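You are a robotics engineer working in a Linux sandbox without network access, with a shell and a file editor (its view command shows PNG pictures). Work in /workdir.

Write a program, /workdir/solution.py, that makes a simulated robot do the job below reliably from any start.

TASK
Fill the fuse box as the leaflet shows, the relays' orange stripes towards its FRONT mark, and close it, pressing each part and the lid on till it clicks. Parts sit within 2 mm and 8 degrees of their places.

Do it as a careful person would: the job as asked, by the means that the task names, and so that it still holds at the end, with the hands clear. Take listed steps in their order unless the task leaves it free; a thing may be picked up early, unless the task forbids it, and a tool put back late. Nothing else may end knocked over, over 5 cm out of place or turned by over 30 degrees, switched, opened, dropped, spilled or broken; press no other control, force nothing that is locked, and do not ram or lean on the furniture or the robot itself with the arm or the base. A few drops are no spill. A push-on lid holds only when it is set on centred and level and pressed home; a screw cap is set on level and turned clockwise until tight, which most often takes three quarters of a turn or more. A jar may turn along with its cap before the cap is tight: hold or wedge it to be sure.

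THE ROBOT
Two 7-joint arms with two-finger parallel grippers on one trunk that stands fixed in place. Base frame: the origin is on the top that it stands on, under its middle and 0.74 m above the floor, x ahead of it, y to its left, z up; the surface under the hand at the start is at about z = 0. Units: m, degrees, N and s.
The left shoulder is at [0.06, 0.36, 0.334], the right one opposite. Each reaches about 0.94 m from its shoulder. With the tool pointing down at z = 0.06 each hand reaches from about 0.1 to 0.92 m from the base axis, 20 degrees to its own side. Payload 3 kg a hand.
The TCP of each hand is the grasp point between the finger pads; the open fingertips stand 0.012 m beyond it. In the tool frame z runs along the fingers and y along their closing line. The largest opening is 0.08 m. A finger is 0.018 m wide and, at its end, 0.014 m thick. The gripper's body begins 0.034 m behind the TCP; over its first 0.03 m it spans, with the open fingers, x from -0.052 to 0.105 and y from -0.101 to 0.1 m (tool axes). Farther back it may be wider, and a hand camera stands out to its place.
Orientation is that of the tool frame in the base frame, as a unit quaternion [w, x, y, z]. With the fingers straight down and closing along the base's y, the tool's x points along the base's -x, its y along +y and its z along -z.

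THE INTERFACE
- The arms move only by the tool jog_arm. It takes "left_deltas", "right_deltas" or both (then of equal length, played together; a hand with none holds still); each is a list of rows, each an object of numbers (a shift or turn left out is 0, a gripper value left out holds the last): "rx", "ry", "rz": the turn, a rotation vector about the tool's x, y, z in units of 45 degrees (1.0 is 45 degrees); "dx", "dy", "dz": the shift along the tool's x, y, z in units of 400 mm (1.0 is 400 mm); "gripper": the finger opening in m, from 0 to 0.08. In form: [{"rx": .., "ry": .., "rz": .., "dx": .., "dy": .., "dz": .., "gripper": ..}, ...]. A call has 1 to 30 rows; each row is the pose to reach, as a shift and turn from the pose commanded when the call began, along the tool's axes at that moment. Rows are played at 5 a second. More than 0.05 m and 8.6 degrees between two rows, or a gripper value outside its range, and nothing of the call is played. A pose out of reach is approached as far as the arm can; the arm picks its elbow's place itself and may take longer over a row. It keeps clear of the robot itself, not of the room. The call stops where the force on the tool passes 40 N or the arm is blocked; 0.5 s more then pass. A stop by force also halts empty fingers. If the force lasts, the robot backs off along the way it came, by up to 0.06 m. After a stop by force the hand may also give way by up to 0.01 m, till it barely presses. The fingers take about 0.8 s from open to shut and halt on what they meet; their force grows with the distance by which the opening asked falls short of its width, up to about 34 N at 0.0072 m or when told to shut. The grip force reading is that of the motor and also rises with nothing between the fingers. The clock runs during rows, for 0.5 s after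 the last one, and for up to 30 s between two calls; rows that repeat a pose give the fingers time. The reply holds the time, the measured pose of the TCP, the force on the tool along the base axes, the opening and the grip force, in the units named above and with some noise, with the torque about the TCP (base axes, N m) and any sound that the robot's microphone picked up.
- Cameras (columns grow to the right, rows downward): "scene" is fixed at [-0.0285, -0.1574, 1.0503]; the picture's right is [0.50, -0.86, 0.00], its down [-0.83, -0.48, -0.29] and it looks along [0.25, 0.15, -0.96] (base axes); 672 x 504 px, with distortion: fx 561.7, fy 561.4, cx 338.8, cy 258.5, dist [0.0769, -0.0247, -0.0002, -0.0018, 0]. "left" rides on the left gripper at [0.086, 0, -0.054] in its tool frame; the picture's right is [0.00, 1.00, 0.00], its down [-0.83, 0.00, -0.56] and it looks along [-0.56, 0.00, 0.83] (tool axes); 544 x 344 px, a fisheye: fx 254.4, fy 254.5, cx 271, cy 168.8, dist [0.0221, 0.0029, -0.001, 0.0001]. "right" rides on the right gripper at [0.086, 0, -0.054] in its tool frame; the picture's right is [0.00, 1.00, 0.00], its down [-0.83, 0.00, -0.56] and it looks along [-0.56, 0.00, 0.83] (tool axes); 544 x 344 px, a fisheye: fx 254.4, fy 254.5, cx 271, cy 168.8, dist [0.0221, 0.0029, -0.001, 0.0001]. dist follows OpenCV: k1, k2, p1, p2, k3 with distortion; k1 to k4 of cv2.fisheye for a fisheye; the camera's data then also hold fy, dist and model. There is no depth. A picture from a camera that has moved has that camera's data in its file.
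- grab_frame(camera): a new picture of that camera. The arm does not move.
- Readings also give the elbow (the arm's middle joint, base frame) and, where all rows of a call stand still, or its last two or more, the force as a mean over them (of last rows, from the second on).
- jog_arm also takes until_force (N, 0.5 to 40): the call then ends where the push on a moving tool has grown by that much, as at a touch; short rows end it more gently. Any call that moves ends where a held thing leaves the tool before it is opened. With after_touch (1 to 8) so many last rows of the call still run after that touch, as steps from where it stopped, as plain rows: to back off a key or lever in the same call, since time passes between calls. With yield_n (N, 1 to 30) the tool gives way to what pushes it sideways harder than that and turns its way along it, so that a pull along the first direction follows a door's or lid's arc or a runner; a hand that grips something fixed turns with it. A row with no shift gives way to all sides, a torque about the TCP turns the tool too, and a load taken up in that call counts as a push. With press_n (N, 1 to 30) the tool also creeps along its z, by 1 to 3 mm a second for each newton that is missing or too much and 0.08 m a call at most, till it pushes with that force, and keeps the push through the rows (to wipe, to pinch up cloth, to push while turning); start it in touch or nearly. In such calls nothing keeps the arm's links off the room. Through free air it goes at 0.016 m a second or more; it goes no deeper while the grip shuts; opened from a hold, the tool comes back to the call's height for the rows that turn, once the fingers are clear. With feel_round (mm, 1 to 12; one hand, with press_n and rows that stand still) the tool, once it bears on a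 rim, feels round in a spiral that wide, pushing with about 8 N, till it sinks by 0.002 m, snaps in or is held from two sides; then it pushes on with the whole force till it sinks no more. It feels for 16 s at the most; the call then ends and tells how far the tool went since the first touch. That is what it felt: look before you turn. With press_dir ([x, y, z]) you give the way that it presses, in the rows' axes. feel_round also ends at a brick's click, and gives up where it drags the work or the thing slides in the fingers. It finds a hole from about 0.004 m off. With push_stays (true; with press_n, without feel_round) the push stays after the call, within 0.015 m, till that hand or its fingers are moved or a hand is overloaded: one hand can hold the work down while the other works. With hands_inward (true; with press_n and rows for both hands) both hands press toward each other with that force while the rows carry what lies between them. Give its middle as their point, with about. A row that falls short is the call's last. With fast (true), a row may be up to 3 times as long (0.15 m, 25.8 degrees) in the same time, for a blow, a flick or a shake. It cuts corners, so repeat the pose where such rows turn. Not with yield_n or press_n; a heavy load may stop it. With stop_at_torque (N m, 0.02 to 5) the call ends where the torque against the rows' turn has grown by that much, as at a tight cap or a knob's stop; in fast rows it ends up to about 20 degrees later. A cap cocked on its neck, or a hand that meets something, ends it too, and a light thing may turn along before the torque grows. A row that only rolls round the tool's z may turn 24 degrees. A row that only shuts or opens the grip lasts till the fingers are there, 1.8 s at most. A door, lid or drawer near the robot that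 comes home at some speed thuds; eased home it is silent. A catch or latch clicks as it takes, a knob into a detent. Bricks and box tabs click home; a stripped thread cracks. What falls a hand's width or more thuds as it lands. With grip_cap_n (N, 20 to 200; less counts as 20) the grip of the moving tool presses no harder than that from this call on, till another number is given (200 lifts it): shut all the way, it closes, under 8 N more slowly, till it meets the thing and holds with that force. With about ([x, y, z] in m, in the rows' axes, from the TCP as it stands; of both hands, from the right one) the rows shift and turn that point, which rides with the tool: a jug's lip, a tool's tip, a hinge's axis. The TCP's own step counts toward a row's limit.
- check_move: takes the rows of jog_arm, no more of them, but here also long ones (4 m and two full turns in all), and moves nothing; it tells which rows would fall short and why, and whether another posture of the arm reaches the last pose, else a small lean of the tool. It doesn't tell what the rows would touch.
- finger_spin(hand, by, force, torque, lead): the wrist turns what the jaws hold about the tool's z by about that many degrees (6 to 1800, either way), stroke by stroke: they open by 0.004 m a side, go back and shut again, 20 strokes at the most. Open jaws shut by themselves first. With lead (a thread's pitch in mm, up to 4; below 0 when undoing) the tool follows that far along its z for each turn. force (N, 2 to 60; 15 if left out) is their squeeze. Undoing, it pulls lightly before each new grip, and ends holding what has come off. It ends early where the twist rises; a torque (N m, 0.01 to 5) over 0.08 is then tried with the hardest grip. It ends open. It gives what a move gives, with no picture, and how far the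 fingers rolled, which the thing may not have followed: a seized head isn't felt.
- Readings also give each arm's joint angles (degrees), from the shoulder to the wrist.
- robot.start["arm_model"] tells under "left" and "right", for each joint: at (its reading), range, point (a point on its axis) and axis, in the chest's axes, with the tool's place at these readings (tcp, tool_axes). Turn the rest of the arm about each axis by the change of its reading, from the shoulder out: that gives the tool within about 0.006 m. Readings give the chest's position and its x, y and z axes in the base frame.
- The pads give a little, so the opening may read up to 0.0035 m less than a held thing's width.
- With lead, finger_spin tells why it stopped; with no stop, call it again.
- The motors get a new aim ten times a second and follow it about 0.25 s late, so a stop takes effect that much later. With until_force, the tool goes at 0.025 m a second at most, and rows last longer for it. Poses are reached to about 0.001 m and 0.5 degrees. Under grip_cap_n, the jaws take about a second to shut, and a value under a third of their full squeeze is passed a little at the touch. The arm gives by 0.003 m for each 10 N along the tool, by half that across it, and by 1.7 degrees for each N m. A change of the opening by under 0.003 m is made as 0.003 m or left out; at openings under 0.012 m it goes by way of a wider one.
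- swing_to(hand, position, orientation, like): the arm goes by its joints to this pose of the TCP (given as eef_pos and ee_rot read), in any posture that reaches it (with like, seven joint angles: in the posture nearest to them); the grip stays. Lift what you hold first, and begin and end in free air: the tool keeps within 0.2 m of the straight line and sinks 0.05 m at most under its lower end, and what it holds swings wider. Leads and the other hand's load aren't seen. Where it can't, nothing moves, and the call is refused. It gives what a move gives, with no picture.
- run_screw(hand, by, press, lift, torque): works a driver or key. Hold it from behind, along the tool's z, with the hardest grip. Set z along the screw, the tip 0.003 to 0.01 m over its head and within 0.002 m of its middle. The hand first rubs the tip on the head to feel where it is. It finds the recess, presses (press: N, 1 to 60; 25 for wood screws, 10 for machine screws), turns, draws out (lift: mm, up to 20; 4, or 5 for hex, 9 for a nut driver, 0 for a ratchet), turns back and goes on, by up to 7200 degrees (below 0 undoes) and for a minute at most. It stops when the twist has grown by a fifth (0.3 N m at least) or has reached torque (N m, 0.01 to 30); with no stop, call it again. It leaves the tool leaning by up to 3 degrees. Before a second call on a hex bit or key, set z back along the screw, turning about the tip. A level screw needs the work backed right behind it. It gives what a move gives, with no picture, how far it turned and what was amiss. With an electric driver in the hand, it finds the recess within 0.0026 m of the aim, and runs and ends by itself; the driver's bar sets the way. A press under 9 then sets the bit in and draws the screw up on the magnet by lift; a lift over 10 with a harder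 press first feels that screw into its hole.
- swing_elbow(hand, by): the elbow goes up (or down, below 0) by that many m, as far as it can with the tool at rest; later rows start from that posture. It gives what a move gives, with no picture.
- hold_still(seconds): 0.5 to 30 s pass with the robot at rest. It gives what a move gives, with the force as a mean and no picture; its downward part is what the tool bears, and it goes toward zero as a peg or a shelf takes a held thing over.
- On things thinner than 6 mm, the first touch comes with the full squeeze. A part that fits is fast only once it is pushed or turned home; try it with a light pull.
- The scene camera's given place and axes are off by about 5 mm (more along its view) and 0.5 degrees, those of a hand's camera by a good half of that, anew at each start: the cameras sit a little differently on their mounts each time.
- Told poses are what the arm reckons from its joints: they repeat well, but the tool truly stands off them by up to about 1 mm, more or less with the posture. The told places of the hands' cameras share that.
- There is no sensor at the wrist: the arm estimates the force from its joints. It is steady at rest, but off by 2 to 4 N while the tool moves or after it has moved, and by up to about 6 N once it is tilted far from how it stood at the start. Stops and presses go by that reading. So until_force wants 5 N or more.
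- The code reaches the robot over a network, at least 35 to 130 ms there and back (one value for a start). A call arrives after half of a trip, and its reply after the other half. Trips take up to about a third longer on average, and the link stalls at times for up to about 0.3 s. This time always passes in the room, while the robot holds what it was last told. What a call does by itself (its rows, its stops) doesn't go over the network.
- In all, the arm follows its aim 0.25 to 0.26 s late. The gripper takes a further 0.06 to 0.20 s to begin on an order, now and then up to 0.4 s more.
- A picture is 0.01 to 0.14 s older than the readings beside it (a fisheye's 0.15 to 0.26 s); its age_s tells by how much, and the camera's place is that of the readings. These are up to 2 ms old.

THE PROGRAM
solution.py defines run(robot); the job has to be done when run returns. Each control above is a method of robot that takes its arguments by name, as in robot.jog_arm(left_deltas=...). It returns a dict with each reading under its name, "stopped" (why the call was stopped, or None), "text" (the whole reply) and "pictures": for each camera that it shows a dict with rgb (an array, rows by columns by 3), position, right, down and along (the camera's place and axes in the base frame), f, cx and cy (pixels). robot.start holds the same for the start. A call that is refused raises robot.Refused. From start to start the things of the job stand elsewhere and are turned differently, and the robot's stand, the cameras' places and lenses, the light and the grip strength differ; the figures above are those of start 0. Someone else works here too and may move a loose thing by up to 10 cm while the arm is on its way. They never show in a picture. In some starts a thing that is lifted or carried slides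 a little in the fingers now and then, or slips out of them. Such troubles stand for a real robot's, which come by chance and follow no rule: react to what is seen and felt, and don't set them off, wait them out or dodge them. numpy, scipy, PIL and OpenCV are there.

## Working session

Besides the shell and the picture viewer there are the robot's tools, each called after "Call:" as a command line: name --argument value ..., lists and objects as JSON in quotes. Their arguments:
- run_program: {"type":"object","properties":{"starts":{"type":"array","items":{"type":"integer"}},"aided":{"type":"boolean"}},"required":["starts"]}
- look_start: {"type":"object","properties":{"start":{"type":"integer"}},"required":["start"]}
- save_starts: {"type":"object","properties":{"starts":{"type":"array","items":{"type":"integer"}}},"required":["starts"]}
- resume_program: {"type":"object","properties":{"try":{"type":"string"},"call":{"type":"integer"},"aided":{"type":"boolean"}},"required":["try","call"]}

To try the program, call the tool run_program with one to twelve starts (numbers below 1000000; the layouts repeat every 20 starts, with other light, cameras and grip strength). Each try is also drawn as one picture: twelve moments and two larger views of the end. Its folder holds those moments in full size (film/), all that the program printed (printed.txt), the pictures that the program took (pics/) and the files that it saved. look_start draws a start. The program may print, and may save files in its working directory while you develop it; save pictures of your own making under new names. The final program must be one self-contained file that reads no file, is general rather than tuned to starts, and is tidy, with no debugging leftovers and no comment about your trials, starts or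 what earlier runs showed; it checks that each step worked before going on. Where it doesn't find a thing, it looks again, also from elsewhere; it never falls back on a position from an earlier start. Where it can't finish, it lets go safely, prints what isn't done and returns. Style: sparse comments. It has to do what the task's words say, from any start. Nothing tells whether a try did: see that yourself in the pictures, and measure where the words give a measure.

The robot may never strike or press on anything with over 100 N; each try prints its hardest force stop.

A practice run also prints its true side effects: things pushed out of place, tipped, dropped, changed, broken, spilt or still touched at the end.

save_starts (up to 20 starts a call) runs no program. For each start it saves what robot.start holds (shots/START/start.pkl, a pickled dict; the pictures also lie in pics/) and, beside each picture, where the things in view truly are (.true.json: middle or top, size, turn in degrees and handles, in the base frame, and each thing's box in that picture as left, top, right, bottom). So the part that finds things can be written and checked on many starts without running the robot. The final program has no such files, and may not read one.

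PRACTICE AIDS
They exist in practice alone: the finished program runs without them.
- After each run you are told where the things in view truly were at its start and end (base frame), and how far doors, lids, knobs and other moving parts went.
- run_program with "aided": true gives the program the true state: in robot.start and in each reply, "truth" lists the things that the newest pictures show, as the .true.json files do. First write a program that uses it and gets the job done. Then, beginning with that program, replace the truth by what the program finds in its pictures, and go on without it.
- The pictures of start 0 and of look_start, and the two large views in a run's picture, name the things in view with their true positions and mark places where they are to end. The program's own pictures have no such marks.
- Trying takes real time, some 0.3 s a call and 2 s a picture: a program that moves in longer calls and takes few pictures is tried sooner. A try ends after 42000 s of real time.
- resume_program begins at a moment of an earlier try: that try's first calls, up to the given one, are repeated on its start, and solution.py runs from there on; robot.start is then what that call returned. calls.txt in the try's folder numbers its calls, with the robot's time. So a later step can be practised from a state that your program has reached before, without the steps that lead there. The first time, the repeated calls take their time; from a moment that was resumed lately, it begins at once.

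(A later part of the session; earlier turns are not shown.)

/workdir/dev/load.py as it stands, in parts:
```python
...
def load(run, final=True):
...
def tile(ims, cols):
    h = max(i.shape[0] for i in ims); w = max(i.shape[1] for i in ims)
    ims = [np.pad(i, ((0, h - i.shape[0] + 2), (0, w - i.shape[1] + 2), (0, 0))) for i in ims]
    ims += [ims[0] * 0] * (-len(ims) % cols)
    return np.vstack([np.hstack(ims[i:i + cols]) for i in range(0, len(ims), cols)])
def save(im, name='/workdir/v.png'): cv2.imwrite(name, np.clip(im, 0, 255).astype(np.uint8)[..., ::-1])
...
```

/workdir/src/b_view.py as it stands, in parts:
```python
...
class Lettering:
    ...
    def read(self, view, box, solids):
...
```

```bash
cd /workdir; grep -n "def job_at" -A22 dev/load.py; f=runs/042_start382/log.txt; sed -n "483,522p;735,760p;786,830p" $f | cut -c1-165
```

```text
55:def job_at(run, index):
56-    L = pickle.load(open('/workdir/runs/%s/log.pkl' % run, 'rb')); S = L['states'][index]
57-    class R: start = S['start']; Refused = Exception
58-    j = Job(R); j.kit = Pose(*S['kit']); j.box = Pose(*S.get('box', S['kit'])); j.room = [s.placed(Pose(*S['room'])) for s in ROOM]
59-    for p, (P, h) in zip(j.parts, S['parts']): p.pose, p.home = P and Pose(*P), h
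60-    for a, (b, m, aim) in zip(j.arms, S['arms']): a.bias, a.mount, a.aim = b, Pose(*m), Pose(*aim)
61-    for a in j.arms: a.home += (S['room'][0][0] + 315 - a.home.p[0]) * X
62-    if 'looks' in L: j.lettering.looks = L['looks']
63-    if S['load']: j.load = (j.arms[S['load'][0]], j.parts[S['load'][1]], Pose(*S['load'][2]))
64-    return j
65-def inserts(run):
66-    L = open('/workdir/runs/%s/log.txt' % run).read().split('\n')
67-    return [int([l for l in L[:i] if ' view ' in l][-1].split()[-1]) for i, l in enumerate(L) if l.startswith('insert')]
PLAN blue micro relay fit right 1.0
  446 891s r jog13 p[318.1 263.   98.4] r[ 0.1  0.1 90. ] F[ 0 -2  0] w30.0 J[ 51  41  19  97 -17  45 -12]  
  447 view 65
  448 893s r jog6 p[318.3 207.8  98.2] r[ 0.1  0.1 90. ] F[ 0  0 -1] w30.0 J[ 47  34  20 110 -17  39 -14]  
  449 894s r jog3 p[318.1 207.9  85.1] r[ 0.1  0.1 90. ] F[ 0 -2  1] w30.0 J[ 47  35  19 110 -18  38 -13]  
  450 view 66
first 0.69
measure blue micro relay flat q0.81 rough [-0.4 -0.2 -0. ] [ 0.  -0.   4.3] fine [-0.4  0.4 -0. ] [ 0.  -0.  -0.4]
stripe [0.83 0.49]
  451 897s r jog4 p[318.  208.4  69.1] r[ 0.1  0.3 89.5] F[ 1 -1  1] w30.0 J[ 48  37  18 109 -18  36 -12]  
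  452 899s r jog11 p[317.1 208.4  53. ] r[ 0.1  0.3 89.5] F[ 1 -1  1] w30.0 J[ 48  39  18 109 -19  35 -12]  
  453 901s r jog2 p[317.1 208.4  53. ] r[ 0.1  0.3 89.5] F[ 1 -1  1] w21.7 J[ 48  39  18 109 -19  35 -12]  
held [0.16 0.   4.42] [-0.06 -0.06 90.  ]
  454 903s r jog9 p[317.6 208.3  65.2] r[ 0.1  0.3 89.5] F[ 0 -2 -2] w21.7 J[ 48  38  18 109 -18  36 -12]  
CHECK 23 insert call 454
  REFUSED a part slipped out of the fingers
SETBACK a part slipped out of the fingers
  456 906s r jog5 p[318.5 208.1 131.2] r[ 0.1  0.3 89.5] F[ 1 -1 -1] w0.0 J[ 46  30  21 110 -15  42 -14]  
  458 910s r jog17 p[225.6  39.9 179.7] r[ 0.1 -0.1 -0.1] F[0 0 0] w79.8 J[ 52  -4  16 150   2  35  66]  
  459 view 67
box 19 [ 0.01 -0.05  0.18] [0.95 0.34 0.18]
board [(292, array([ 0.08,  0.3 , -0.01])), (293, array([ 0.08,  0.3 , -0.01]))]
CHECK 24 search blue micro relay call 459
  461 919s r jog30 p[291.9 161.3 136.1] r[  -0.8    0.2 -164.1] F[ 0 -2  2] w79.8 J[  39   23   27  122  -16   38 -119]  
  462 922s r jog13 p[317.8 207.8 119.3] r[  0.1  -0.3 -90.2] F[-1 -2  1] w79.8 J[  31   36   37  110  -30   44 -185]  
  463 view 68
  464 924s r swi0 p[317.5 208.4 119.4] r[ -0.  -0. -90.] F[ 0 -2  1] w79.8 J[  54   30   12  111  -10   40 -198]  
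  466 931s r jog30 p[317.9 207.8 119.9] r[-0.1  0.1 74.2] F[ 0 -1  0] w79.8 J[ 87  32 -23 110  18  42 -20]  
  467 934s r jog13 p[317.6 207.9 119.6] r[-0.1  0.2  0.1] F[0 0 0] w79.8 J[100  36 -36 110  30  44  46]  
  468 view 69
  469 936s r swi0 p[317.5 208.  119.9] r[-0.1  0.1  0.2] F[-1  0 -1] w79.8 J[ 78  30 -13 111  10  40  59]  
  471 940s r jog17 p[317.5 208.2 119.6] r[ 0.1 -0.1 90.1] F[ 0 -1  0] w79.8 J[ 61  29   5 111  -4  40 -22]  
  472 view 70
  474 944s r jog17 p[317.7 208.6 119.8] r[   0.2   -0.2 -179.9] F[ 0 -2  1] w79.8 J[  46   31   21  110  -17   41 -104]  
  475 view 71
measure blue micro relay  q0.80 rough [ 0.4 -0.6 -1. ] [ 1.  -0.1  0.4] fine [ 0.5 -0.4 -0.2] [0.3 0.2 0.5]
CHECK 25 advance blue micro relay call 475
PLAN blue micro relay fit right 1.5
  477 950s r jog17 p[318.3 262.7  97.2] r[ 0.  0. 90.] F[ 1 -2  0] w29.6 J[ 64  39   4  98  -3  43 -21]  
  478 view 72
PLAN red cartridge fuse fit left 1.1
  644 1234s l jog10 p[ 277.8 -165.9   88.4] r[  0.2  -0.2 180. ] F[0 1 2] w22.0 J[ 38  30  28 122 -25  34 -96]  
  645 1235s l jog2 p[ 277.9 -165.1   84.9] r[  -0.     0.2 -180. ] F[ 1 -1  1] w22.0 J[ 39  30  28 122 -25  34 -96]  
  646 view 90
  647 1238s l jog6 p[ 332.9 -165.    85.1] r[  0.2  -0.2 180. ] F[-1  1  1] w22.0 J[  35   33   27  117  -25   36 -101]  
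  648 1239s l jog3 p[ 332.1 -165.5   71. ] r[  0.2  -0.2 180. ] F[0 1 0] w22.0 J[  36   34   26  116  -26   35 -100]  
  649 view 91
first 0.27
measure red cartridge fuse flat q0.52 rough [-0.7 -0.6 -0. ] [-0.  -0.   0.8] fine [-0.5 -0.1 -0. ] [ 0.  -0.  -0.5]
  650 1241s l jog4 p[ 331.7 -165.3   54.8] r[  0.   -0.2 179.5] F[0 0 0] w22.0 J[  37   37   25  116  -27   33 -100]  
  651 1244s l jog11 p[ 332.4 -165.    38.7] r[  0.   -0.2 179.5] F[-1  0  1] w22.0 J[ 38  39  24 115 -29  32 -99]  
  652 1245s l jog2 p[ 332.4 -165.    38.6] r[  0.   -0.2 179.4] F[-1  0  1] w13.3 J[ 38  39  24 115 -29  32 -99]  
held [-0.33  0.    5.11] [  -0.    0. -180.]
  653 1247s l jog9 p[ 332.2 -164.9   51. ] r[  0.   -0.2 179.5] F[1 0 1] w13.3 J[ 37  37  25 116 -28  33 -99]  
CHECK 38 insert call 653
  654 1249s l jog6 p[ 332.1 -165.2  103.1] r[  0.   -0.2 179.5] F[1 1 0] w13.3 J[  35   30   28  117  -23   37 -103]  
  655 1250s l swi0 p[ 332.  -165.3  103.2] r[  0.   -0.2 179.4] F[-1  1  0] w13.3 J[  46   28   17  118  -14   36 -109]  
  657 1253s l jog9 p[206.7 -47.4 103.5] r[   0.4    0.5 -179.9] F[0 1 1] w13.3 J[  46    9   23  150  -10   23 -103]  
  658 1254s l jog2 p[206.4 -47.1  85.1] r[   0.4    0.5 -179.9] F[-1  1  0] w13.3 J[  46   12   21  150  -14   20 -100]  
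  659 view 92
insert red cartridge fuse left labels 2 [0. 0. 0.] [ 0.7  -0.66  0.  ] [ 0.    0.   -0.11]
SETBACK the box is not where it was
  660 1256s l jog5 p[206.5 -47.1 115.8] r[   0.4    0.5 -179.9] F[0 0 0] w13.3 J[  44    6   25  150   -7   24 -104]  
  662 1260s l jog14 p[381.6 199.6 101.6] r[  -0.    -0.1 -120.5] F[ 0 -1  0] w13.3 J[ 22  -1   4 164   0  17 -94]  
  663 1262s l jog7 p[381.5 198.8  49.4] r[  -0.    -0.1 -120.5] F[1 0 1] w13.3 J[ 27  11   0 162   1   7 -94]  
  664 1264s l jog15 p[381.8 199.   38.7] r[  -0.    -0.1 -120.5] F[1 0 2] w13.3 J[ 26  14   0 161   0   5 -94] stopped in row 10 (left hand): the force on the tool c
PLAN red cartridge fuse fit right 1.3
  693 1316s l jog9 p[467.5 234.2 211.3] r[ -0.4   0.2 -57.6] F[0 0 0] w80.2 J[ 12 -10   6 149   2  40 -42]  
  694 1319s l jog13 p[520.2 361.5 429. ] r[-0.1  0.   0.5] F[1 0 0] w80.2 J[ -2 -18   1 124   0  74   0]  
  696 1326s r jog30 p[386.9  50.  155.1] r[   2.    -2.2 -166.1] F[ 0 -2  1] w22.4 J[  52   12    0  132   -4   36 -139]  
  697 1328s r jog9 p[354.9 150.1  88. ] r[  -0.    -0.1 -119.3] F[ 0 -2  2] w22.4 J[  49   29   11  118  -10   33 -174]  
  698 1329s r jog2 p[354.7 150.3  84. ] r[  -0.    -0.1 -119.3] F[ 0 -2  2] w22.4 J[  51   29    9  118   -8   33 -175]  
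  699 view 98
  700 1332s r jog6 p[381.6 198.3  83.8] r[  -0.    -0.1 -119.3] F[ 0 -3  1] w22.4 J[  51   37    9  105   -9   39 -175]  
  701 1333s r jog3 p[381.8 198.3  70. ] r[  -0.    -0.1 -119.3] F[ 1 -1  3] w22.4 J[  51   38    9  105  -10   38 -174]  
  702 view 99
first 0.51
measure red cartridge fuse flat q0.58 rough [-0.2 -0.5 -0. ] [-0.   0.   1.7] fine [-0.1  0.2 -0. ] [-0.   0.  -0.7]
  703 1335s r jog4 p[381.9 198.4  54.6] r[  -0.    -0.1 -119.9] F[ 1 -1  2] w22.4 J[  52   40    9  104  -10   36 -174]  
  704 1338s r jog11 p[381.4 198.1  38.4] r[  -0.    -0.1 -119.9] F[ 0 -2  2] w22.4 J[  52   42    9  104  -10   35 -173]  
  705 1340s r jog2 p[381.4 198.1  38.4] r[  -0.    -0.1 -120.4] F[ 0 -1  2] w13.3 J[  52   42    9  104  -10   35 -173]  
held [0.84 0.   4.83] [  -0.09    0.   -180.  ]
  706 1342s r jog9 p[381.6 198.   50.5] r[  -0.    -0.1 -120.4] F[ 0 -1  0] w13.3 J[  52   40    8  104   -9   36 -174]  
CHECK 41 insert call 706
  707 1344s r jog6 p[381.4 198.5 102.3] r[  -0.    -0.1 -120.4] F[ 0 -2 -1] w13.3 J[  51   35   10  106   -9   41 -174]  
  REFUSED a part slipped out of the fingers
SETBACK a part slipped out of the fingers
  710 1347s r jog5 p[332.2 148.4 136.5] r[   0.1   -0.4 -134.8] F[ 0 -2  0] w0.0 J[  52   21    9  122   -6   38 -159]  
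  712 1354s r jog30 p[240.9  56.5 173.3] r[-0.6 -0.6 32.9] F[ 2 -1 -1] w80.2 J[ 69   0  -2 146  -1  34  35]  
  713 1356s r jog7 p[225.6  40.8 179.8] r[-0.1  0.1  0.1] F[ 0 -1  0] w80.2 J[ 67  -4   0 149   0  35  67]  
  714 view 100
box 19 [ 0.22 -0.18 -0.07] [ 0.16 -0.88 -0.07]
board [(295, array([ 0.05, -0.21, -0.02])), (300, array([ 0.07, -0.18, -0.02]))]
CHECK 42 search red cartridge fuse call 714
  716 1360s r jog9 p[333.1 148.6 119.7] r[-0.1  0.1  0.2] F[ 0 -1  1] w80.2 J[ 63  23  -1 121   1  36  61]  
  717 view 101
  719 1365s r jog17 p[333.1 148.5 119.8] r[ 0.  -0.1 89.8] F[ 0 -1  1] w80.2 J[ 46  24  15 121 -10  36 -21]  
  720 view 102
  722 1370s r jog17 p[333.2 148.5 119.8] r[ -0.2   0.  179.9] F[1 0 1] w80.2 J[  31   27   30  121  -22   38 -103]  
  723 view 103
  724 1371s r swi0 p[333.3 148.6 120. ] r[ -0.2   0.  179.9] F[1 0 1] w80.2 J[  44   24   18  121  -13   36 -110]  
  726 1375s r jog14 p[399.5 -33.7 230.3] r[ -4.9   2.  115. ] F[1 0 1] w80.2 J[ 36  -4   9 140  -5  45 -66]  
  727 1378s r jog14 p[ 465.5 -215.   341.5] r[-3.6  0.8 50.3] F[0 0 0] w80.2 J[ 22 -20  -1 139  -4  62 -27]  
  728 1381s r jog12 p[ 518.3 -361.3  429.9] r[ 0.  -0.1 -0.1] F[ 1 -1  1] w80.2 J[  8 -19  -7 124  -2  74   2]  
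  730 1385s l jog18 p[332.8 148.2 119.6] r[ -0.3   0.1 -90.2] F[0 0 1] w80.2 J[ 25  -7  14 166   5  21 -56]  
  731 view 104
measure red cartridge fuse  q-0.95 rough [-3.3 -2.  -3.4] [ -0.6  -0.6 -11.5] fine [-3.1 -2.9 -2.8] [ -0.2  -0.4 -12.1]
find red cartridge fuse 4 [1411] (array([157.53, 143.96,  34.  ]), array([ 0., -0.,  1.]), array([ 0.58,  0.82, -0.  ]))
CHECK 43 advance red cartridge fuse call 731
PLAN red cartridge fuse fit left 1.5
  733 1395s l jog25 p[394.5 229.1  88.6] r[ 0.  -0.1 54.8] F[-1  0  2] w22.4 J[  9   2  12 163  -2  14  78]  
```

```bash
cd /workdir; cat src/b_view.py; grep -h "^insert" runs/042_*/log.txt runs/039_*/log.txt runs/034*/log.txt | sed 's/.*labels \([0-9]*\).*/\1/' | sort -n | uniq -c | tr '\n' ' '
```

```text
# ---------------------------------------------------------------- hands and cameras

DOWN = np.diag([-1.0, 1.0, -1.0])
TIP, WRIST = 12.9, -215
CAMERA = Pose((86, 0, -54.6), turn(Y, -34.24) @ turn(Z, 90))
PALM = [Solid.between((-33, -101, -140), (33, 101, -34)),
        Solid.between((-53, -32, -140), (106, 32, -34))]


def fingers(opening):
    inner = opening / 2
    return [Solid.between((-width, side * (inner + near), low), (width, side * (inner + far), high))
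            for side in (-1, 1)
            for width, near, far, low, high in ((9, 0, 14, -8, TIP), (10.5, 3, 24, -20, -8),
                                                (10.5, 12, 34, -34, -20))]


class View:
    """A fisheye picture with the pose of the hand that took it."""

    def __init__(self, picture, tool, mount, opening, gains):
        self.rgb, self.opening = np.float32(picture["rgb"] * gains), opening
        self.focal = np.array([picture["f"], picture["fy"]])
        self.middle = np.array([picture["cx"], picture["cy"]])
        self.warp = np.r_[picture["dist"][::-1], 1]
        self.size = np.array(self.rgb.shape[1::-1])
        self.grey = self.rgb.mean(-1)
        self.set_pose(tool, mount)

    def set_pose(self, tool, mount):
        self.tool, self.pose = tool, tool @ mount
        self.hand = [s.placed(tool, "grey") for s in fingers(self.opening) + PALM[:1]]

    @property
    def all_pixels(self):
        return grid(*map(np.arange, self.size)).transpose(1, 0, 2)

    @cached_property
    def all_rays(self):
        return self.rays(self.all_pixels).astype(np.float32)

    def project(self, points, pose=None):
        q = (pose or self.pose).inv @ points
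        radius = norm(q[..., :2]) + 1e-9
        angle = np.arctan2(radius, q[..., 2])
        scale = angle * np.polyval(self.warp, angle ** 2) / radius
        return q[..., :2] * scale[..., None] * self.focal + self.middle

    def rays(self, pixels):
        flat = (pixels - self.middle) / self.focal
        angle = bent = norm(flat) + 1e-9
        for _ in range(5):
            angle = bent / np.polyval(self.warp, angle ** 2)
        return np.concatenate([flat * (np.sin(angle) / bent)[..., None],
                               np.cos(angle)[..., None]], -1) @ self.pose.R.T

    def covers(self, pixels):
        inside = np.all((pixels > 3) & (pixels < self.size - 4), -1)
        return inside & (norm((pixels - self.middle) / self.focal) < 1.04)

    def sees(self, points, solids=()):
        rays = points - self.pose.p
        free = first_hit(self.hand + list(solids), self.pose.p, rays / norm(rays)[..., None])
        return self.covers(self.project(points)) & (free > norm(rays) - 1)


def sample(image, pixels, method=cv2.INTER_LINEAR):
    flat = pixels.reshape(len(pixels), -1, 2).astype(np.float32)
    values = cv2.remap(image, flat[..., 0], flat[..., 1], method)
    return values.reshape(pixels.shape[:-1] + image.shape[2:])


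# ---------------------------------------------------------------- finding the box

def find_box(view):
    """Rough pose of the kit: a dark rectangle with the white labels on it."""
    step = 1.5
    plan = grid(np.arange(0, 620, step), np.arange(-400, 400, step), [BOX_TOP])[:, :, 0]
    seen = view.sees(plan)
    image = np.log(sample(view.grey, view.project(plan)) + 10)
    image = np.where(seen, image - np.median(image[seen]), 0).astype(np.float32)
    cells = grid(*[np.arange(-96, 97) * step] * 2)
    outside = (np.abs(cells) - np.divide(BOX_SIZE, 2)).max(-1)
    text = np.any([np.all(np.abs(cells - label[:2]) < (3.5, reach - 1), -1)
                   for label, reach in zip(LABELS, LABEL_REACH)], 0)
    blank, around = (outside < 0) & ~text, (outside > 8) & (outside < 20)
    pattern = (text / text.sum() + 0.5 * around / around.sum()
               - 1.5 * blank / blank.sum()).astype(np.float32)

    def match(yaw):
        turned = cv2.warpAffine(pattern, cv2.getRotationMatrix2D((96, 96), yaw, 1), pattern.shape)
        score = cv2.filter2D(image, -1, turned, borderType=cv2.BORDER_CONSTANT)
        return score.max(), yaw, plan.reshape(-1, 3)[score.argmax()] * (1, 1, 0)

    rough = max(map(match, range(-180, 180, 5)), key=lambda m: m[0])[1]
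    _, yaw, place = max(map(match, rough + np.arange(-3, 3.1, 0.5)), key=lambda m: m[0])
    return Pose(place, turn(Z, yaw))


def read_labels(view, kit):
    """The socket labels that are in plain sight, and their pixel centres."""
    points, pixels = [], []
    for label, reach in zip(LABELS, LABEL_REACH):
        centre = label
        patch = grid(np.linspace(-6.3, 6.3, 43), np.linspace(-reach - 0.6, reach + 0.6, 75), [0])[:, :, 0]
        if not view.sees(kit @ (centre + patch[::21, ::37])).all():
            continue
        for _ in range(5):
            grey = sample(view.grey, view.project(kit @ (centre + patch)))
            dark, bright = np.percentile(grey, (35, 98))
            ink = np.clip(grey - dark - 0.15 * (bright - dark), 0, None) + 1e-6
            peak = cv2.dilate(cv2.GaussianBlur(grey, (0, 0), 1).max(0)[None], np.ones((1, 17)))
            ink /= np.maximum(cv2.GaussianBlur(peak, (0, 0), 5) - dark, 10)
            centre = centre + np.tensordot(ink, patch, 2) / ink.sum()
        if bright > dark + 25 and np.percentile(grey[[0, -1]], 95) < dark + 0.35 * (bright - dark):
            points.append(label)
            pixels.append(view.project(kit @ centre))
    return np.reshape(points, (-1, 3)), np.reshape(pixels, (-1, 2))


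def levelled(pose):
    return Pose(pose.p * (1, 1, 0), turn(Z, turn_of(pose.R)[2]))


def align(view, box, read, leeway):
    """The box's pose as this one view has it, and how many of the points read in it agree."""
    start, move = box, np.zeros(6)
    for _ in range(3):
        points, pixels = read(box)

        def misses(v):
            return np.r_[(view.project(start.nudged(v) @ points) - pixels).ravel() / 0.25, v / leeway]

        move = least_squares(misses, move, loss="soft_l1").x
        box = start.nudged(move)
    return box, int(np.sum(norm(view.project(box @ points) - pixels) < 0.8))


def fit_labels(view, box, leeway=(8, 8, 8, 1, 1, 2)):
    return align(view, box, lambda guess: read_labels(view, guess), leeway)


class Lettering:
    """The look of the empty box's labels, half by half, to find them again where parts hide some."""
    STEP, REACH = 0.25, 16
    SPOTS = np.concatenate([LABELS + side * LABEL_REACH[:, None] * Y for side in (-0.45, 0.45)])
    PATCH = STEP * grid(range(-13 - REACH, 17 + REACH), range(-22 - REACH, 23 + REACH), [0])[:, :, 0]
    CORE = np.s_[REACH:-REACH, REACH:-REACH]

    def __init__(self):
        self.looks = np.zeros((len(self.SPOTS),) + self.PATCH[self.CORE].shape[:2], np.float32)

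    def patches(self, view, box, solids=()):
        rim = self.SPOTS[:, None] + grid((-4, 0, 4.5), (-6, -2, 2, 6), [0]).reshape(-1, 3)
        for index in np.flatnonzero(view.sees(box @ rim, solids).all(1)):
            yield index, np.sqrt(sample(view.grey, view.project(box @ (self.SPOTS[index] + self.PATCH))))

    def learn(self, view, box):
        box, count = fit_labels(view, box)
        for index, patch in self.patches(view, box) if count >= 6 else ():
            core = patch[self.CORE]
            self.looks[index] += (core - core.mean()) * (150 / norm(box @ self.SPOTS[index] - view.pose.p)) ** 8

    def read(self, view, box, solids):
        points, pixels = [], []
        for index, patch in self.patches(view, box, solids):
            match = cv2.matchTemplate(patch, self.looks[index], cv2.TM_CCOEFF_NORMED)
            peak = np.array(np.unravel_index(match.argmax(), match.shape)) - self.REACH
            if self.looks[index].any() and match.max() > 0.8 and np.abs(peak).max() < self.REACH:
                points.append(self.SPOTS[index])
                pixels.append(view.project(box @ (points[-1] + (*self.STEP * peak, 0))))
        return np.reshape(points, (-1, 3)), np.reshape(pixels, (-1, 2))

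    def fit(self, view, box, solids):
        return align(view, box, lambda guess: self.read(view, guess, solids), (1.5, 1.5, 0.3, 0.08, 0.08, 0.4))


def fit_mount(views, kit, mount):
    """Camera mount and kit pose from several views of the labels; the kit's height is known."""
    loose = (8, 8, 8, 2, 2, 1)
    readings = []
    for view in views:
        seen, count = fit_labels(view, kit, leeway=loose)
        if count >= 6:
            points, pixels = read_labels(view, seen)
            good = norm(view.project(seen @ points) - pixels) < 0.8
            readings.append((view, points[good], pixels[good]))
    if len(readings) < 3:
        raise Setback("too few views show the box's labels")

    def unpack(v):
        return kit.nudged([v[0], v[1], 0, 0, 0, v[2]]), mount.nudged(v[3:9])

    def misses(v):
        box, camera = unpack(v)
        out = [v[3:6] / 5, v[6:9] / 0.6]
        for (view, points, pixels), slop in zip(readings, v[9:].reshape(-1, 6)):
            off = view.project(box @ points, view.tool.nudged(slop) @ camera) - pixels
            out += [off.ravel() / 0.15, slop[:3] / 0.3, slop[3:] / 0.05]
        return np.concatenate(out)

    return unpack(least_squares(misses, np.zeros(9 + 6 * len(readings))).x)
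      1 2       1 4       3 10       3 11       5 12       2 13       7 14       7 15      11 16      10 17      33 18      13 19      17 20      30 21      25 22      19 23      15 24      14 25       9 26       8 27       3 28       1 29       1 31 
```

```bash
cd /workdir; cat > dev/x.py <<'EOF'
exec(open('/workdir/dev/load.py').read())
L,vs=load('042_start382')
save(tile([vs[i].rgb for i in (92,33,34,36,37,39)],2))
EOF
python dev/x.py
```

```text
(no output)
```

View /workdir/v.png

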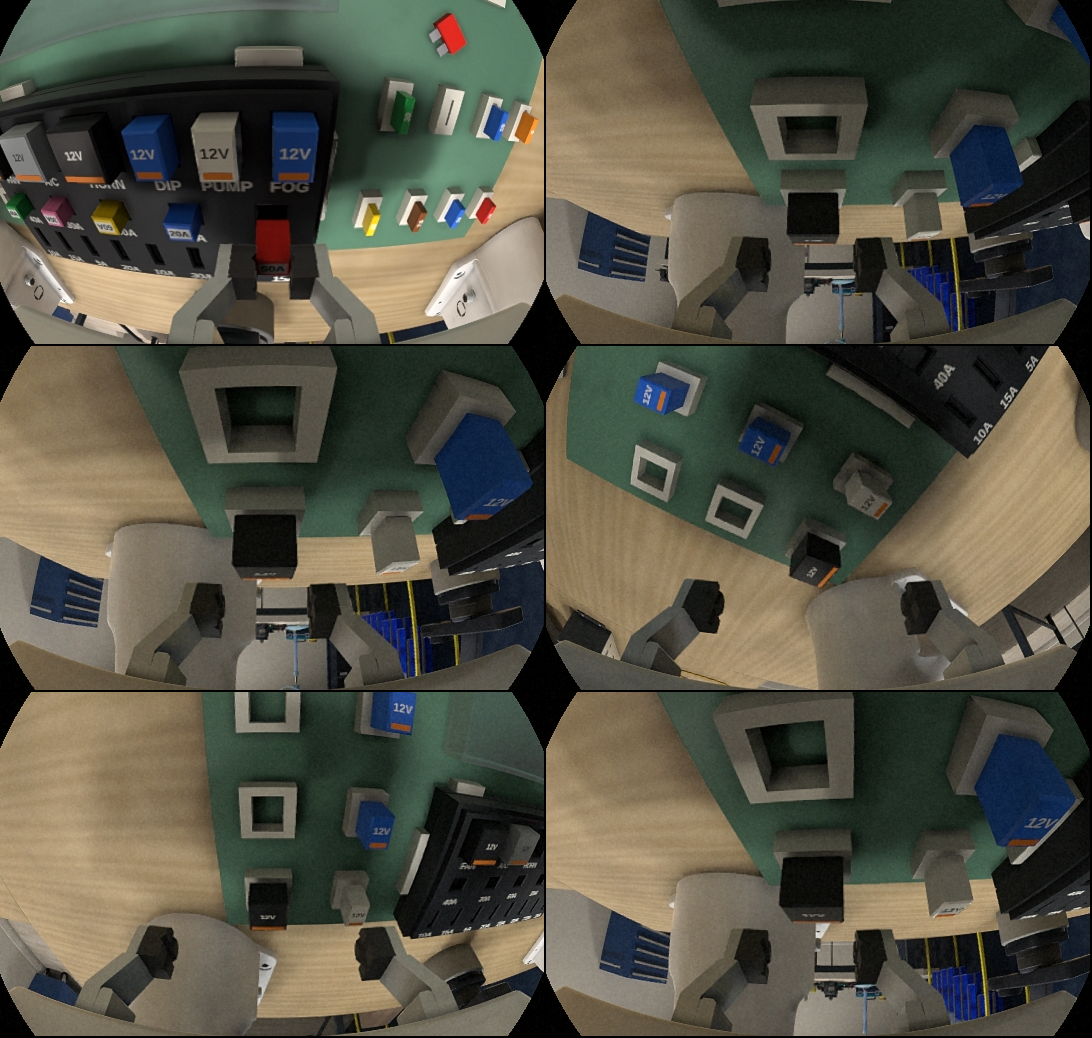

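```bash
cd /workdir; grep -H -A1 "^measure" runs/03[2-9]*/log.txt runs/04*/log.txt | grep -v "^--" | awk '/measure/{line=$0; q=$0; sub(/.* q/,"",q); sub(/ .*/,"",q); if (q+0<0.3) {getline nx; sub(/.*log.txt./,"",nx); sub(/runs\//,"",line); sub(/\/log.txt:measure/,"",line); print substr(line,1,150), "|", substr(nx,1,28)}}' | sed 's/  */ /g'; grep -h -B1 "SETBACK.*not where it was seen" runs/03[2-9]*/log.txt runs/04*/log.txt | grep -v "^--" | cut -c1-130 | grep -v SETB
```

```text
032_start329 orange blade fuse flat q-0.29 rough [ 5.7 4.1 -0. ] [-0. -0. 1.6] fine [ 4.2 4.5 -0. ] [-0. 0. -1.7] | 484 847s r jog5 p[455.4 22
032_start336 red blade fuse q0.29 rough [-0.1 1.4 0. ] [-1.4 0.3 -3.8] fine [-0.3 0.8 -0.2] [-1.3 -1.1 0.6] | 715 1306s r jog2 p[460.3 -
032_start338 yellow blade fuse q-0.94 rough [-1.2 -0.2 -3.2] [ 3.7 -1.3 -6.2] fine [-1.4 1.2 -1.6] [ 3.1 -0.9 -7.1] | find yellow blade fuse 4 [20
032_start338 yellow blade fuse flat q0.29 rough [-0.4 -0.4 0. ] [-0. 0. 1.3] fine [ 0.2 -0.6 0. ] [-0. 0. -0.1] | 173 367s l jog2 p[315. -5
032_start338 yellow blade fuse q-0.11 rough [-6.4 10.3 -1.3] [-0.4 -0.7 -8.5] fine [-5.3 12. -0.7] [ -1. 0. -11.4] | find yellow blade fuse 4 [19
032_start338 yellow blade fuse q-0.93 rough [-0.2 -0.7 -3.1] [ 4.3 -1.1 -5.6] fine [-0.4 1.4 -2.8] [ 4.2 -1.1 -5.7] | find yellow blade fuse 4 [20
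032_start338 blue cartridge fuse q-0.07 rough [-2.7 5.5 -3.2] [-2.2 -1.4 1. ] fine [-1.8 7.4 -2.6] [ 1.9 -2.1 3.7] | 799 1582s l jog2 p[442.2 
032_start338 blue cartridge fuse q-0.78 rough [-2.1 2. -3.5] [ 1.7 0.2 -9.7] fine [-1.9 1.6 -3.9] [ 2.5 0.8 -11.1] | find blue cartridge fuse 4 [
032_start338 blue blade fuse q0.26 rough [ 5.3 8.1 -0.9] [-0.6 -0.7 2.5] fine [6.1 7.4 1.4] [ 2. -0.6 -0.2] | find blue blade fuse 4 [2075
032_start338 orange blade fuse flat q-0.83 rough [-1. 8.1 -0. ] [-0. -0. 0.7] fine [ 0.3 7.9 -0. ] [ 0. -0. 1.6] | SETBACK the orange blade fus
032_start338 orange blade fuse q-0.86 rough [-2. 9.4 -0.4] [ -0.6 -0. -16.6] fine [-1.8 10. 0.7] [ 0.8 -0.5 -17.2] | find orange blade fuse 4 [55
033_start327 brown blade fuse flat q0.22 rough [ 0.4 -0.2 -0. ] [-0. 0. 0.2] fine [ 0.6 0.1 -0. ] [-0. 0. -0.1] | 654 1184s l jog4 p[ 277.8 
033_start370 grey cube relay flat q0.09 rough [-0.8 -0.3 -0. ] [-0. 0. 0.8] fine [-0.8 1. -0. ] [-0. 0. -0.1] | SETBACK the grey cube relay 
033_start370 grey cube relay q-0.25 rough [ 1.2 2.3 -0.7] [-0.8 0.2 3.4] fine [ 1.4 2.1 -0.5] [ 0.7 -1.8 -0.4] | SETBACK the grey cube relay 
033_start370 grey cube relay q-0.39 rough [2.7 0.5 1.5] [ 1.3 -0.7 6.2] fine [ 3.2 -0.7 2.1] [ 1.3 -2.4 8. ] | find grey cube relay 3 [] No
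033_start370 grey cube relay q0.07 rough [-2.4 -0.3 -2.2] [-3. 1.4 11.1] fine [-1.3 -1. -2.5] [-2.9 3.6 13.2] | find grey cube relay 3 [] No
033_start370 grey cube relay q-0.48 rough [ 1.8 -0.5 -0.6] [-1.3 0.1 -2.6] fine [ 2.4 -0.6 0.5] [ 1.1 -0.7 -0.4] | find grey cube relay 3 [] No
033_start370 grey cube relay q0.22 rough [-8.2 0.2 -2.1] [ 1.1 -0.4 -3.4] fine [-7.7 -0.6 -1.9] [ 1.4 1.4 -0.3] | find grey cube relay 3 [] No
033_start370 grey cube relay q-0.55 rough [ 0.5 2.9 -1.9] [-2.7 -0.7 -3.5] fine [-0.4 3.8 -1.9] [-0.4 0.8 -1.5] | find grey cube relay 3 [] No
034_start321 blue micro relay q0.21 rough [-0.1 -1.2 0.3] [-0.3 -0.2 -1.6] fine [ 0. -1.4 0.5] [ 0.6 -0.1 -0.2] | 301 577s l jog4 p[525.4 2
034_start321 green blade fuse flat q0.12 rough [-1.2 -0.9 -0. ] [-0. -0. -2.7] fine [-0.4 -0.6 -0. ] [-0. -0. 1.8] | held [ 0.8 -0. 6.95] [ 
034_start331 brown blade fuse flat q0.24 rough [-0.4 0.3 -0. ] [-0. -0. -0.5] fine [-0.1 0. -0. ] [-0. 0. -1.] | held [-0.18 -0. 7.02] [-0
042_start359 grey cube relay q-0.97 rough [-2.5 1. -3. ] [-1.1 -0.8 6.8] fine [-2.4 -0.1 -3.1] [-1. -1.1 6.8] | find grey cube relay 4 [] No
042_start359 grey cube relay q-0.97 rough [-2.5 1. -3. ] [-1.1 -0.8 6.8] fine [-2.4 -0.1 -3.1] [-1. -1.1 6.8] | 222 449s r swi0 p[366.9 12
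042_start359 grey cube relay flat q-0.43 rough [ 3.5 -0.4 0. ] [-0. 0. 1.1] fine [ 4.6 -0.8 0. ] [ 0. -0. -1.1] | SETBACK the grey cube relay 
042_start359 grey cube relay q-0.98 rough [ 1.6 3. -1.6] [ 0.1 -0.1 -6.4] fine [ 0.7 2.9 -0.9] [-0.2 -0.4 -6.5] | find grey cube relay 4 [] No
042_start359 grey cube relay q-0.98 rough [ 1.6 3. -1.6] [ 0.1 -0.1 -6.4] fine [ 0.7 2.9 -0.9] [-0.2 -0.4 -6.5] | 317 637s r jog30 p[314.8 
042_start359 grey cube relay q-0.86 rough [-11.9 -0.2 -0.5] [-0. -0.4 6. ] fine [-14. -0.1 -1.5] [-3. 0.9 9.1] | 397 815s l jog4 p[525.4 2
042_start368 blue blade fuse flat q0.07 rough [ 0.5 0.6 -0. ] [-0. -0. -6.] fine [ 0.7 2.2 -0. ] [-0. -0. -7.5] | SETBACK the blue blade fuse 
042_start368 blue blade fuse q-0.11 rough [ 4.2 -1.4 2.6] [ 0.4 -0.9 -6.3] fine [ 2.8 -0.9 3.2] [-3.2 -0.7 -6.7] | find blue blade fuse 4 [1223
042_start382 black cube relay flat q0.02 rough [-0.1 1.3 -0. ] [-0. -0. -3.8] fine [-0.9 0.2 -0. ] [ 0. -0. -1.3] | SETBACK the black cube relay
042_start382 black cube relay q-0.04 rough [ 6.6 -4.4 -1.1] [-0.7 -1.7 -5.8] fine [ 7.1 -3.5 1.4] [ 2.1 -2.5 -3.7] | 283 594s l jog4 p[386.9 1
042_start382 black cube relay q0.27 rough [-4.5 -2.1 1.8] [-3. -0.2 4.5] fine [-2.5 -3.5 5.5] [ 0.4 1. -0.2] | find black cube relay 4 [493
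042_start382 red cartridge fuse q-0.95 rough [-3.3 -2. -3.4] [ -0.6 -0.6 -11.5] fine [-3.1 -2.9 -2.8] [ -0.2 -0.4 -12.1] | find red cartridge fuse 4 [1
measure black cube relay flat q0.72 rough [-2.2 -4.6 -0. ] [-0.   0.   3.9] fine [-1.9 -5.3 -0. ] [ 0.   0.  -0.1]
measure grey cube relay flat q0.33 rough [-2.3 -4.3 -0. ] [-0.   0.   2.6] fine [-2.5 -4.7 -0. ] [ 0.  0. -0.]
measure black cube relay flat q0.70 rough [-2.3 -4.2 -0. ] [-0.   0.   5.1] fine [-1.8 -5.4 -0. ] [ 0.  0. -0.]
measure blue micro relay flat q0.79 rough [-2.2 -4.9 -0. ] [-0.  -0.   2.3] fine [-2.3 -5.4 -0. ] [-0.  -0.   0.2]
measure white micro relay flat q0.39 rough [-1.9 -5.1 -0. ] [-0.  0.  4.] fine [-2. -5. -0.] [-0.   0.  -0.6]
measure blue micro relay flat q0.80 rough [-2.4 -5.3 -0. ] [-0.   0.   4.1] fine [-2.4 -4.9 -0. ] [0.  0.  0.9]
measure blue cartridge fuse flat q0.45 rough [-0.2 -4.4  0. ] [-0.   0.   0.6] fine [-0.1 -4.9  0. ] [-0.  -0.   0.2]
measure red blade fuse flat q0.59 rough [-0.8 -4.5 -0. ] [-0.   0.   0.6] fine [-0.5 -4.9 -0. ] [-0.  -0.   0.1]
measure blue blade fuse flat q0.69 rough [-0.4 -4.5  0. ] [ 0.   0.  -2.2] fine [ 0.1 -4.9  0. ] [-0.   0.   0.7]
measure orange blade fuse flat q-0.83 rough [-1.   8.1 -0. ] [-0.  -0.   0.7] fine [ 0.3  7.9 -0. ] [ 0.  -0.   1.6]
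measure grey cube relay flat q0.09 rough [-0.8 -0.3 -0. ] [-0.   0.   0.8] fine [-0.8  1.  -0. ] [-0.   0.  -0.1]
measure grey cube relay  q-0.25 rough [ 1.2  2.3 -0.7] [-0.8  0.2  3.4] fine [ 1.4  2.1 -0.5] [ 0.7 -1.8 -0.4]
  233 view 52
  307 view 70
  681 view 163
measure grey cube relay flat q-0.43 rough [ 3.5 -0.4  0. ] [-0.   0.   1.1] fine [ 4.6 -0.8  0. ] [ 0.  -0.  -1.1]
measure blue blade fuse flat q0.07 rough [ 0.5  0.6 -0. ] [-0. -0. -6.] fine [ 0.7  2.2 -0. ] [-0.  -0.  -7.5]
measure black cube relay flat q0.02 rough [-0.1  1.3 -0. ] [-0.  -0.  -3.8] fine [-0.9  0.2 -0. ] [ 0.  -0.  -1.3]
```

```bash
cd /workdir; f=runs/042_start359/log.txt; n=$(grep -n "SETBACK a part slipped" $f | head -1 | cut -d: -f1); sed -n "$((n-8)),$((n+260))p" $f | grep -v "swi0\|jog.*w79\|jog.*w80" | cut -c1-150 | awk '/view/{printf "%s ", $3; next} {print}' | head -110
```

```text
stripe [ 0.57 -0.38 -0.42 -0.29]
  196 400s l jog4 p[367.4 124.8  68.5] r[  0.3   0.  -89.7] F[0 3 1] w35.7 J[ 23  10  12 158 -11  13 -44]  
  197 403s l jog11 p[367.6 124.8  52. ] r[  0.3   0.  -89.7] F[-1  0  0] w35.7 J[ 28  13   7 157 -11  10 -44]  
  198 404s l jog2 p[367.7 124.8  52.1] r[  0.3  -0.1 -89.7] F[-1  0  0] w27.1 J[ 28  13   7 157 -11  10 -44]  
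held [ 0.83 -0.    3.51] [  0.06  -0.06 -90.  ]
  199 407s l jog9 p[367.1 125.3  63.4] r[  0.3   0.  -89.7] F[-2  2  1] w27.1 J[ 26  11   9 158  -9  12 -45]  
CHECK 8 insert call 199
  REFUSED a part slipped out of the fingers
SETBACK a part slipped out of the fingers
  201 409s l jog5 p[367.1 124.6 138.9] r[  0.3   0.  -89.7] F[ 0  2 -1] w0.0 J[ 25  -5  13 159   2  26 -53]  
38 box 19 [ 0.42 -0.01  0.07] [0.2  0.1  0.07]
board [(263, array([-0.18, -0.07, -0.02])), (264, array([-0.18, -0.07, -0.02]))]
CHECK 9 search grey cube relay call 204
39 40 41 42 measure grey cube relay  q-0.97 rough [-2.5  1.  -3. ] [-1.1 -0.8  6.8] fine [-2.4 -0.1 -3.1] [-1.  -1.1  6.8]
find grey cube relay 4 [] None
measure grey cube relay  q-0.97 rough [-2.5  1.  -3. ] [-1.1 -0.8  6.8] fine [-2.4 -0.1 -3.1] [-1.  -1.1  6.8]
43 44 45 46 47 48 49 50 51 52 53 54 55 56 57 58 find grey cube relay 4 [2598] (array([144.57, 309.42,  14.  ]), array([ 1., -0., -0.]), array([-0., -1.,  0.]))
CHECK 10 advance grey cube relay call 281
PLAN grey cube relay pass right 1.6
  284 575s r jog30 p[439.6 199.6  87.8] r[ 0.1  0.  -0.2] F[-1  0  0] w36.1 J[ 72  42 -19  97  18  44  45]  
  285 576s r jog2 p[438.9 199.8  84.4] r[ 0.1 -0.1 -0.1] F[2 1 1] w36.1 J[ 72  42 -19  97  18  44  45]  
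59   287 578s r jog6 p[384.2 199.2  84.3] r[ 0.1 -0.1 -0.1] F[4 0 0] w36.1 J[ 78  38 -20 104  19  40  48]  
  288 580s r jog5 p[384.2 199.3  47.2] r[ 0.1  0.  -0.2] F[2 1 0] w36.1 J[ 77  43 -18 103  20  37  47]  
60 first 0.33
measure grey cube relay flat q-0.43 rough [ 3.5 -0.4  0. ] [-0.   0.   1.1] fine [ 4.6 -0.8  0. ] [ 0.  -0.  -1.1]
SETBACK the grey cube relay is not where it was seen
  290 582s r jog5 p[384.2 199.4  77.4] r[ 0.1 -0.1 -0.1] F[ 0  1 -1] w36.1 J[ 78  39 -19 104  19  40  48]  
  291 583s r jog2 p[384.2 199.   89.3] r[ 0.1 -0.1 -0.1] F[ 0  0 -1] w36.1 J[ 78  38 -19 105  18  40  49]  
  293 586s r jog11 p[450.3   0.4 211.5] r[3.  3.8 0.2] F[ 0  4 -2] w36.1 J[ 68   8 -26 129  12  46  33]  
  294 589s r jog11 p[ 517.5 -198.8  333.9] r[3.9 2.1 0.6] F[2 2 0] w36.1 J[ 58 -13 -38 130  -4  61  22]  
  295 590s r jog2 p[ 516.7 -199.8  331.7] r[3.9 1.7 0.9] F[ 3  2 -2] w36.1 J[ 58 -14 -38 130  -5  61  22]  
  297 593s r jog10 p[ 569.7 -359.8  430.4] r[0.  0.  0.5] F[ 1  1 -2] w36.1 J[ 51 -14 -46 115 -10  76   8]  
61 box 19 [0.13 0.13 0.02] [0.5  0.3  0.02]
board [(262, array([ 0.1 ,  0.18, -0.02])), (262, array([ 0.1 ,  0.18, -0.02]))]
CHECK 11 search grey cube relay call 300
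62 63 64 65 measure grey cube relay  q-0.98 rough [ 1.6  3.  -1.6] [ 0.1 -0.1 -6.4] fine [ 0.7  2.9 -0.9] [-0.2 -0.4 -6.5]
find grey cube relay 4 [] None
measure grey cube relay  q-0.98 rough [ 1.6  3.  -1.6] [ 0.1 -0.1 -6.4] fine [ 0.7  2.9 -0.9] [-0.2 -0.4 -6.5]
66 67 68 69 70 71 72 73 74 75 76 77 78 79 80 81 find grey cube relay 4 [2710] (array([207.61, 330.65,   0.  ]), array([-0., -0., -1.]), array([-0.08, -1.  ,  0.  ]))
CHECK 12 advance grey cube relay call 373
PLAN grey cube relay pass right 1.5
  375 775s r jog17 p[407.4 225.   87.3] r[ -0.2   0.5 175.6] F[ 2 -1 -2] w36.1 J[ 33  46  30  94 -30  48 -99]  
  376 776s r jog2 p[407.8 224.6  83.4] r[ -0.2   0.5 175.6] F[ 1  0 -2] w36.1 J[ 33  47  30  94 -30  48 -99]  
82   378 778s r jog6 p[462.1 219.9  83.3] r[ -0.2   0.5 175.6] F[ 0  1 -1] w36.1 J[  32   51   29   87  -30   51 -104]  
  379 780s r jog5 p[462.4 220.1  49.9] r[ -0.2   0.5 175.6] F[1 1 1] w36.1 J[  33   54   28   86  -31   48 -104]  
83 first 0.20
measure grey cube relay flat q0.31 rough [-0.8 -0.7  0. ] [ 0.  -0.  -8.3] fine [ 0.4 -0.7  0. ] [ 0.  -0.  -1.8]
  381 782s r jog4 p[463.1 219.4  34.3] r[ -0.2   0.5 174. ] F[ 1  0 -1] w36.1 J[  33   56   27   85  -31   47 -102]  
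  382 785s r jog11 p[462.7 219.5  17.8] r[ -0.2   0.5 173.6] F[ 1  1 -1] w36.1 J[  34   57   26   84  -32   46 -102]  
  383 786s r jog2 p[462.7 219.6  17.8] r[ -0.2   0.5 173.6] F[ 1  1 -1] w27.9 J[  34   57   26   84  -32   46 -102]  
held [ 0.1  -0.   18.09] [-127.21  127.21   -0.15]
  384 788s r jog9 p[462.5 219.4  30.7] r[ -0.2   0.5 173.6] F[ 2  2 -4] w27.9 J[  34   56   27   85  -31   47 -102]  
CHECK 13 hand_over call 384
  385 790s r jog6 p[462.6 219.2  92.7] r[ -0.2   0.5 173.6] F[2 0 0] w27.9 J[  32   50   30   87  -29   51 -103]  
  388 798s r jog30 p[467.  -46.  284.7] r[ 60.5  34.6 -13.8] F[ 0  2 -2] w27.9 J[ 24   6  -7 131  73  78  -8]  
  389 801s r jog9 p[ 524.4 -120.2  339.2] r[ 77.3  54.3 -53.9] F[-1  3 -3] w27.9 J[ 16   3 -12 137  93  88  20]  
  391 807s l jog27 p[525.8 137.  339.5] r[-58.7 -83.4 -83.8] F[1 3 0] w35.5 J[  14    3  -11  137   92   89 -159]  
  392 809s r jog7 p[524.8 -20.1 338.5] r[ 77.6  54.1 -54.3] F[ 0  2 -3] w27.9 J[ 23   6  -5 133 104  78  20]  
  393 811s l jog7 p[506.6  55.4 390. ] r[-59.1 -83.6 -83.5] F[2 3 1] w35.5 J[  19   -4   -5  137  100   80 -154]  
84   395 813s l jog6 p[525.6  36.8 338.4] r[-59.1 -83.6 -83.5] F[ 0  3 -3] w35.5 J[  20    5   -4  134  102   80 -160]  
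85 measure grey cube relay  q-0.86 rough [-11.9  -0.2  -0.5] [-0.  -0.4  6. ] fine [-14.   -0.1  -1.5] [-3.   0.9  9.1]
  397 815s l jog4 p[525.4  21.3 338. ] r[-59.  -83.7 -83.4] F[ 2  2 -1] w35.5 J[  21    6   -3  133  104   79 -160]  
  398 818s l jog11 p[525.4   5.1 338.2] r[-59.1 -83.6 -83.5] F[1 3 0] w35.5 J[  22    7   -2  132  105   77 -160]  
  399 819s l jog2 p[525.1   5.2 338.1] r[-59.2 -83.6 -83.6] F[-1  5  0] w26.9 J[  22    7   -2  132  105   78 -160]  
stripe [-0.92 -0.83  0.14 -0.79]
held [-0.42 -0.    7.54] [ 0.02  0.02 90.  ]
  400 820s r jog2 p[524.1 -20.3 338.8] r[ 77.6  54.1 -54.3] F[-2  1 -1] w34.0 J[ 23   6  -5 133 104  78  20]  
  401 822s r jog3 p[523.7 -34.9 339.3] r[ 77.7  54.1 -54.2] F[-1  3 -4] w34.0 J[ 22   5  -6 134 103  80  20]  
  402 824s r jog8 p[ 524.4 -145.3  339.2] r[ 77.5  54.2 -54.1] F[-2  3 -1] w34.0 J[ 14   3 -13 137  91  90  20]  
  404 828s r jog20 p[ 569.7 -360.8  430.2] r[ 0.1 -0.5  0. ] F[ 0  2 -2] w34.0 J[ 10 -10 -10 115  -2  74   1]  
CHECK 14 regrip call 404
  406 834s l jog19 p[429.4 125.1 119.5] r[  -0.1    0.3 -120. ] F[0 2 1] w26.9 J[ 34   6  -2 149   0  25 -88]  
  407 836s l jog7 p[429.6 125.5  67.3] r[  -0.1    0.3 -119.9] F[-1  2  0] w26.9 J[ 38  15  -5 148   4  17 -91]  
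  408 839s l jog15 p[430.3 125.8  55.1] r[  -0.1    0.3 -119.9] F[2 1 1] w26.9 J[ 38  17  -4 148   5  15 -91] stopped in row 11 (left hand): the force
regrip touch -0.0
  409 840s l jog4 p[429.5 125.5  54.9] r[  -0.1    0.3 -119.9] F[1 0 0] w33.8 J[ 38  17  -4 148   5  15 -91]  
  410 843s l jog9 p[429.1 124.1  52.9] r[  31.    18.1 -116.8] F[0 3 1] w33.8 J[ 76  24 -35 142 -34  29 -46]  
  411 844s l jog2 p[429.1 124.1  52.9] r[  31.    18.1 -116.8] F[0 3 1] w27.1 J[ 76  24 -35 142 -34  29 -46]  
held [-1.2  -0.    5.42] [-23.37 -23.37  87.78]
86 measure grey cube relay flat q0.70 rough [-0.6 -0.5 -0. ] [-0.  -0.   3.2] fine [-0.  -0.4 -0. ] [-0.   0.   0.2]
held [-1.48 -0.    5.31] [-23.38 -23.38  87.78]
  413 846s l jog5 p[428.9 124.5  71.1] r[  31.    18.1 -116.8] F[0 2 1] w27.1 J[ 76  21 -36 143 -35  31 -47]  
CHECK 15 insert call 413
  414 848s l jog6 p[429.  124.8 116.9] r[  31.    18.1 -116.8] F[-2  2 -1] w27.1 J[ 78  12 -37 144 -37  39 -48]  
  416 855s l jog30 p[311.4 -43.4 117.4] r[-23.   17.2  61.9] F[-1  2 -1] w27.1 J[ 79  11 -18 144  85  18  45]  
  417 857s l jog6 p[296.  -65.9 117.4] r[-23.5  23.6  87.7] F[ 0  2 -1] w27.1 J[ 80  13 -14 142  98  14  62]  
  418 858s l jog2 p[295.7 -65.8  99.5] r[-23.5  23.5  87.6] F[0 3 1] w27.1 J[ 83  16 -17 140 103  16  58]  
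87 insert grey cube relay left labels 26 [-0.34  0.17  0.34] [0.06 0.29 0.34] [-0.01 -0.    0.18]
slide 0.8
  420 860s l jog2 p[296.  -66.   94.5] r[-23.5  23.6  87.7] F[-2  1  0] w27.1 J[ 83  17 -17 140 105  16  56]  
  421 863s l jog14 p[296.  -66.   76.6] r[-23.8  23.7  87.8] F[2 0 7] w27.1 J[ 83  20 -17 138 110  18  51]  
offer (0, 0) 8.4
  422 865s l jog6 p[296.5 -65.7  72.5] r[-24.2  23.9  87.5] F[ 1  0 19] w27.1 J[ 82  21 -17 138 112  18  49]  
pressed 4.3 False
  423 867s l jog7 p[295.4 -65.8  90.5] r[-23.5  23.3  87.6] F[-1  3  0] w34.0 J[ 82  17 -16 139 106  16  55]  
  424 868s l jog2 p[295.4 -65.9  90.5] r[-23.5  23.4  87.6] F[-1  3  0] w0.0 J[ 82  18 -16 139 106  16  55]  
  425 869s l jog2 p[295.4 -68.5  90.4] r[-23.5  23.3  87.6] F[ 1  1 -2] w0.0 J[ 82  18 -16 139 106  16  56]  
  426 871s l jog8 p[295.  -68.5  81.9] r[-23.5  23.4  87.6] F[-2  3  7] w0.0 J[ 82  19 -16 138 108  17  53]  
  427 873s l jog6 p[295.2 -68.7  77.9] r[-24.   23.6  87.4] F[ 1  1 25] w0.0 J[ 82  20 -16 138 110  17  51]  ['heard: snap']
RESULT grey cube relay left f3.6 t-0.4* e-0.4 HOME
  428 874s l jog2 p[295.7 -68.3  90.9] r[-23.5  23.3  87.6] F[0 3 0] w0.0 J[ 82  18 -16 139 105  16  56]  
CHECK 16 advance black cube relay call 428
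PLAN black cube relay fit right 1.1
  430 877s l jog11 p[449.6 -62.6 226. ] r[-35.2  22.4  46. ] F[-2  3  0] w0.0 J[ 67   9 -25 130  70  39  35]  
  431 880s l jog12 p[561.1 121.3 341.6] r[-25.3   6.   12.5] F[0 2 1] w0.0 J[ 54  -2 -35 122  29  58  16]  
  432 883s l jog12 p[569.9 360.5 427.2] r[-0.1  0.2  0.2] F[-1  3  1] w0.0 J[ 46 -13 -42 115  -9  75   7]  
  433 884s l jog2 p[569.9 359.4 430.4] r[-0.1 -0.2 -0.3] F[ 0  1 -1] w0.0 J[ 46 -13 -42 115  -9  75   7]  
  435 890s r jog26 p[298.2 180.1  96.8] r[-0.4 -0.3 90.2] F[2 0 0] w37.0 J[ 46  29  20 118 -18  35 -12]  
88   437 892s r jog6 p[298.5 125.4  97. ] r[-0.4 -0.3 90.2] F[ 0  3 -1] w37.0 J[ 42  23  21 129 -17  30 -14]  
  438 893s r jog3 p[298.7 125.5  84.3] r[-0.4 -0.3 90.2] F[ 1 -1  2] w37.0 J[ 42  25  20 128 -18  29 -14]  
```

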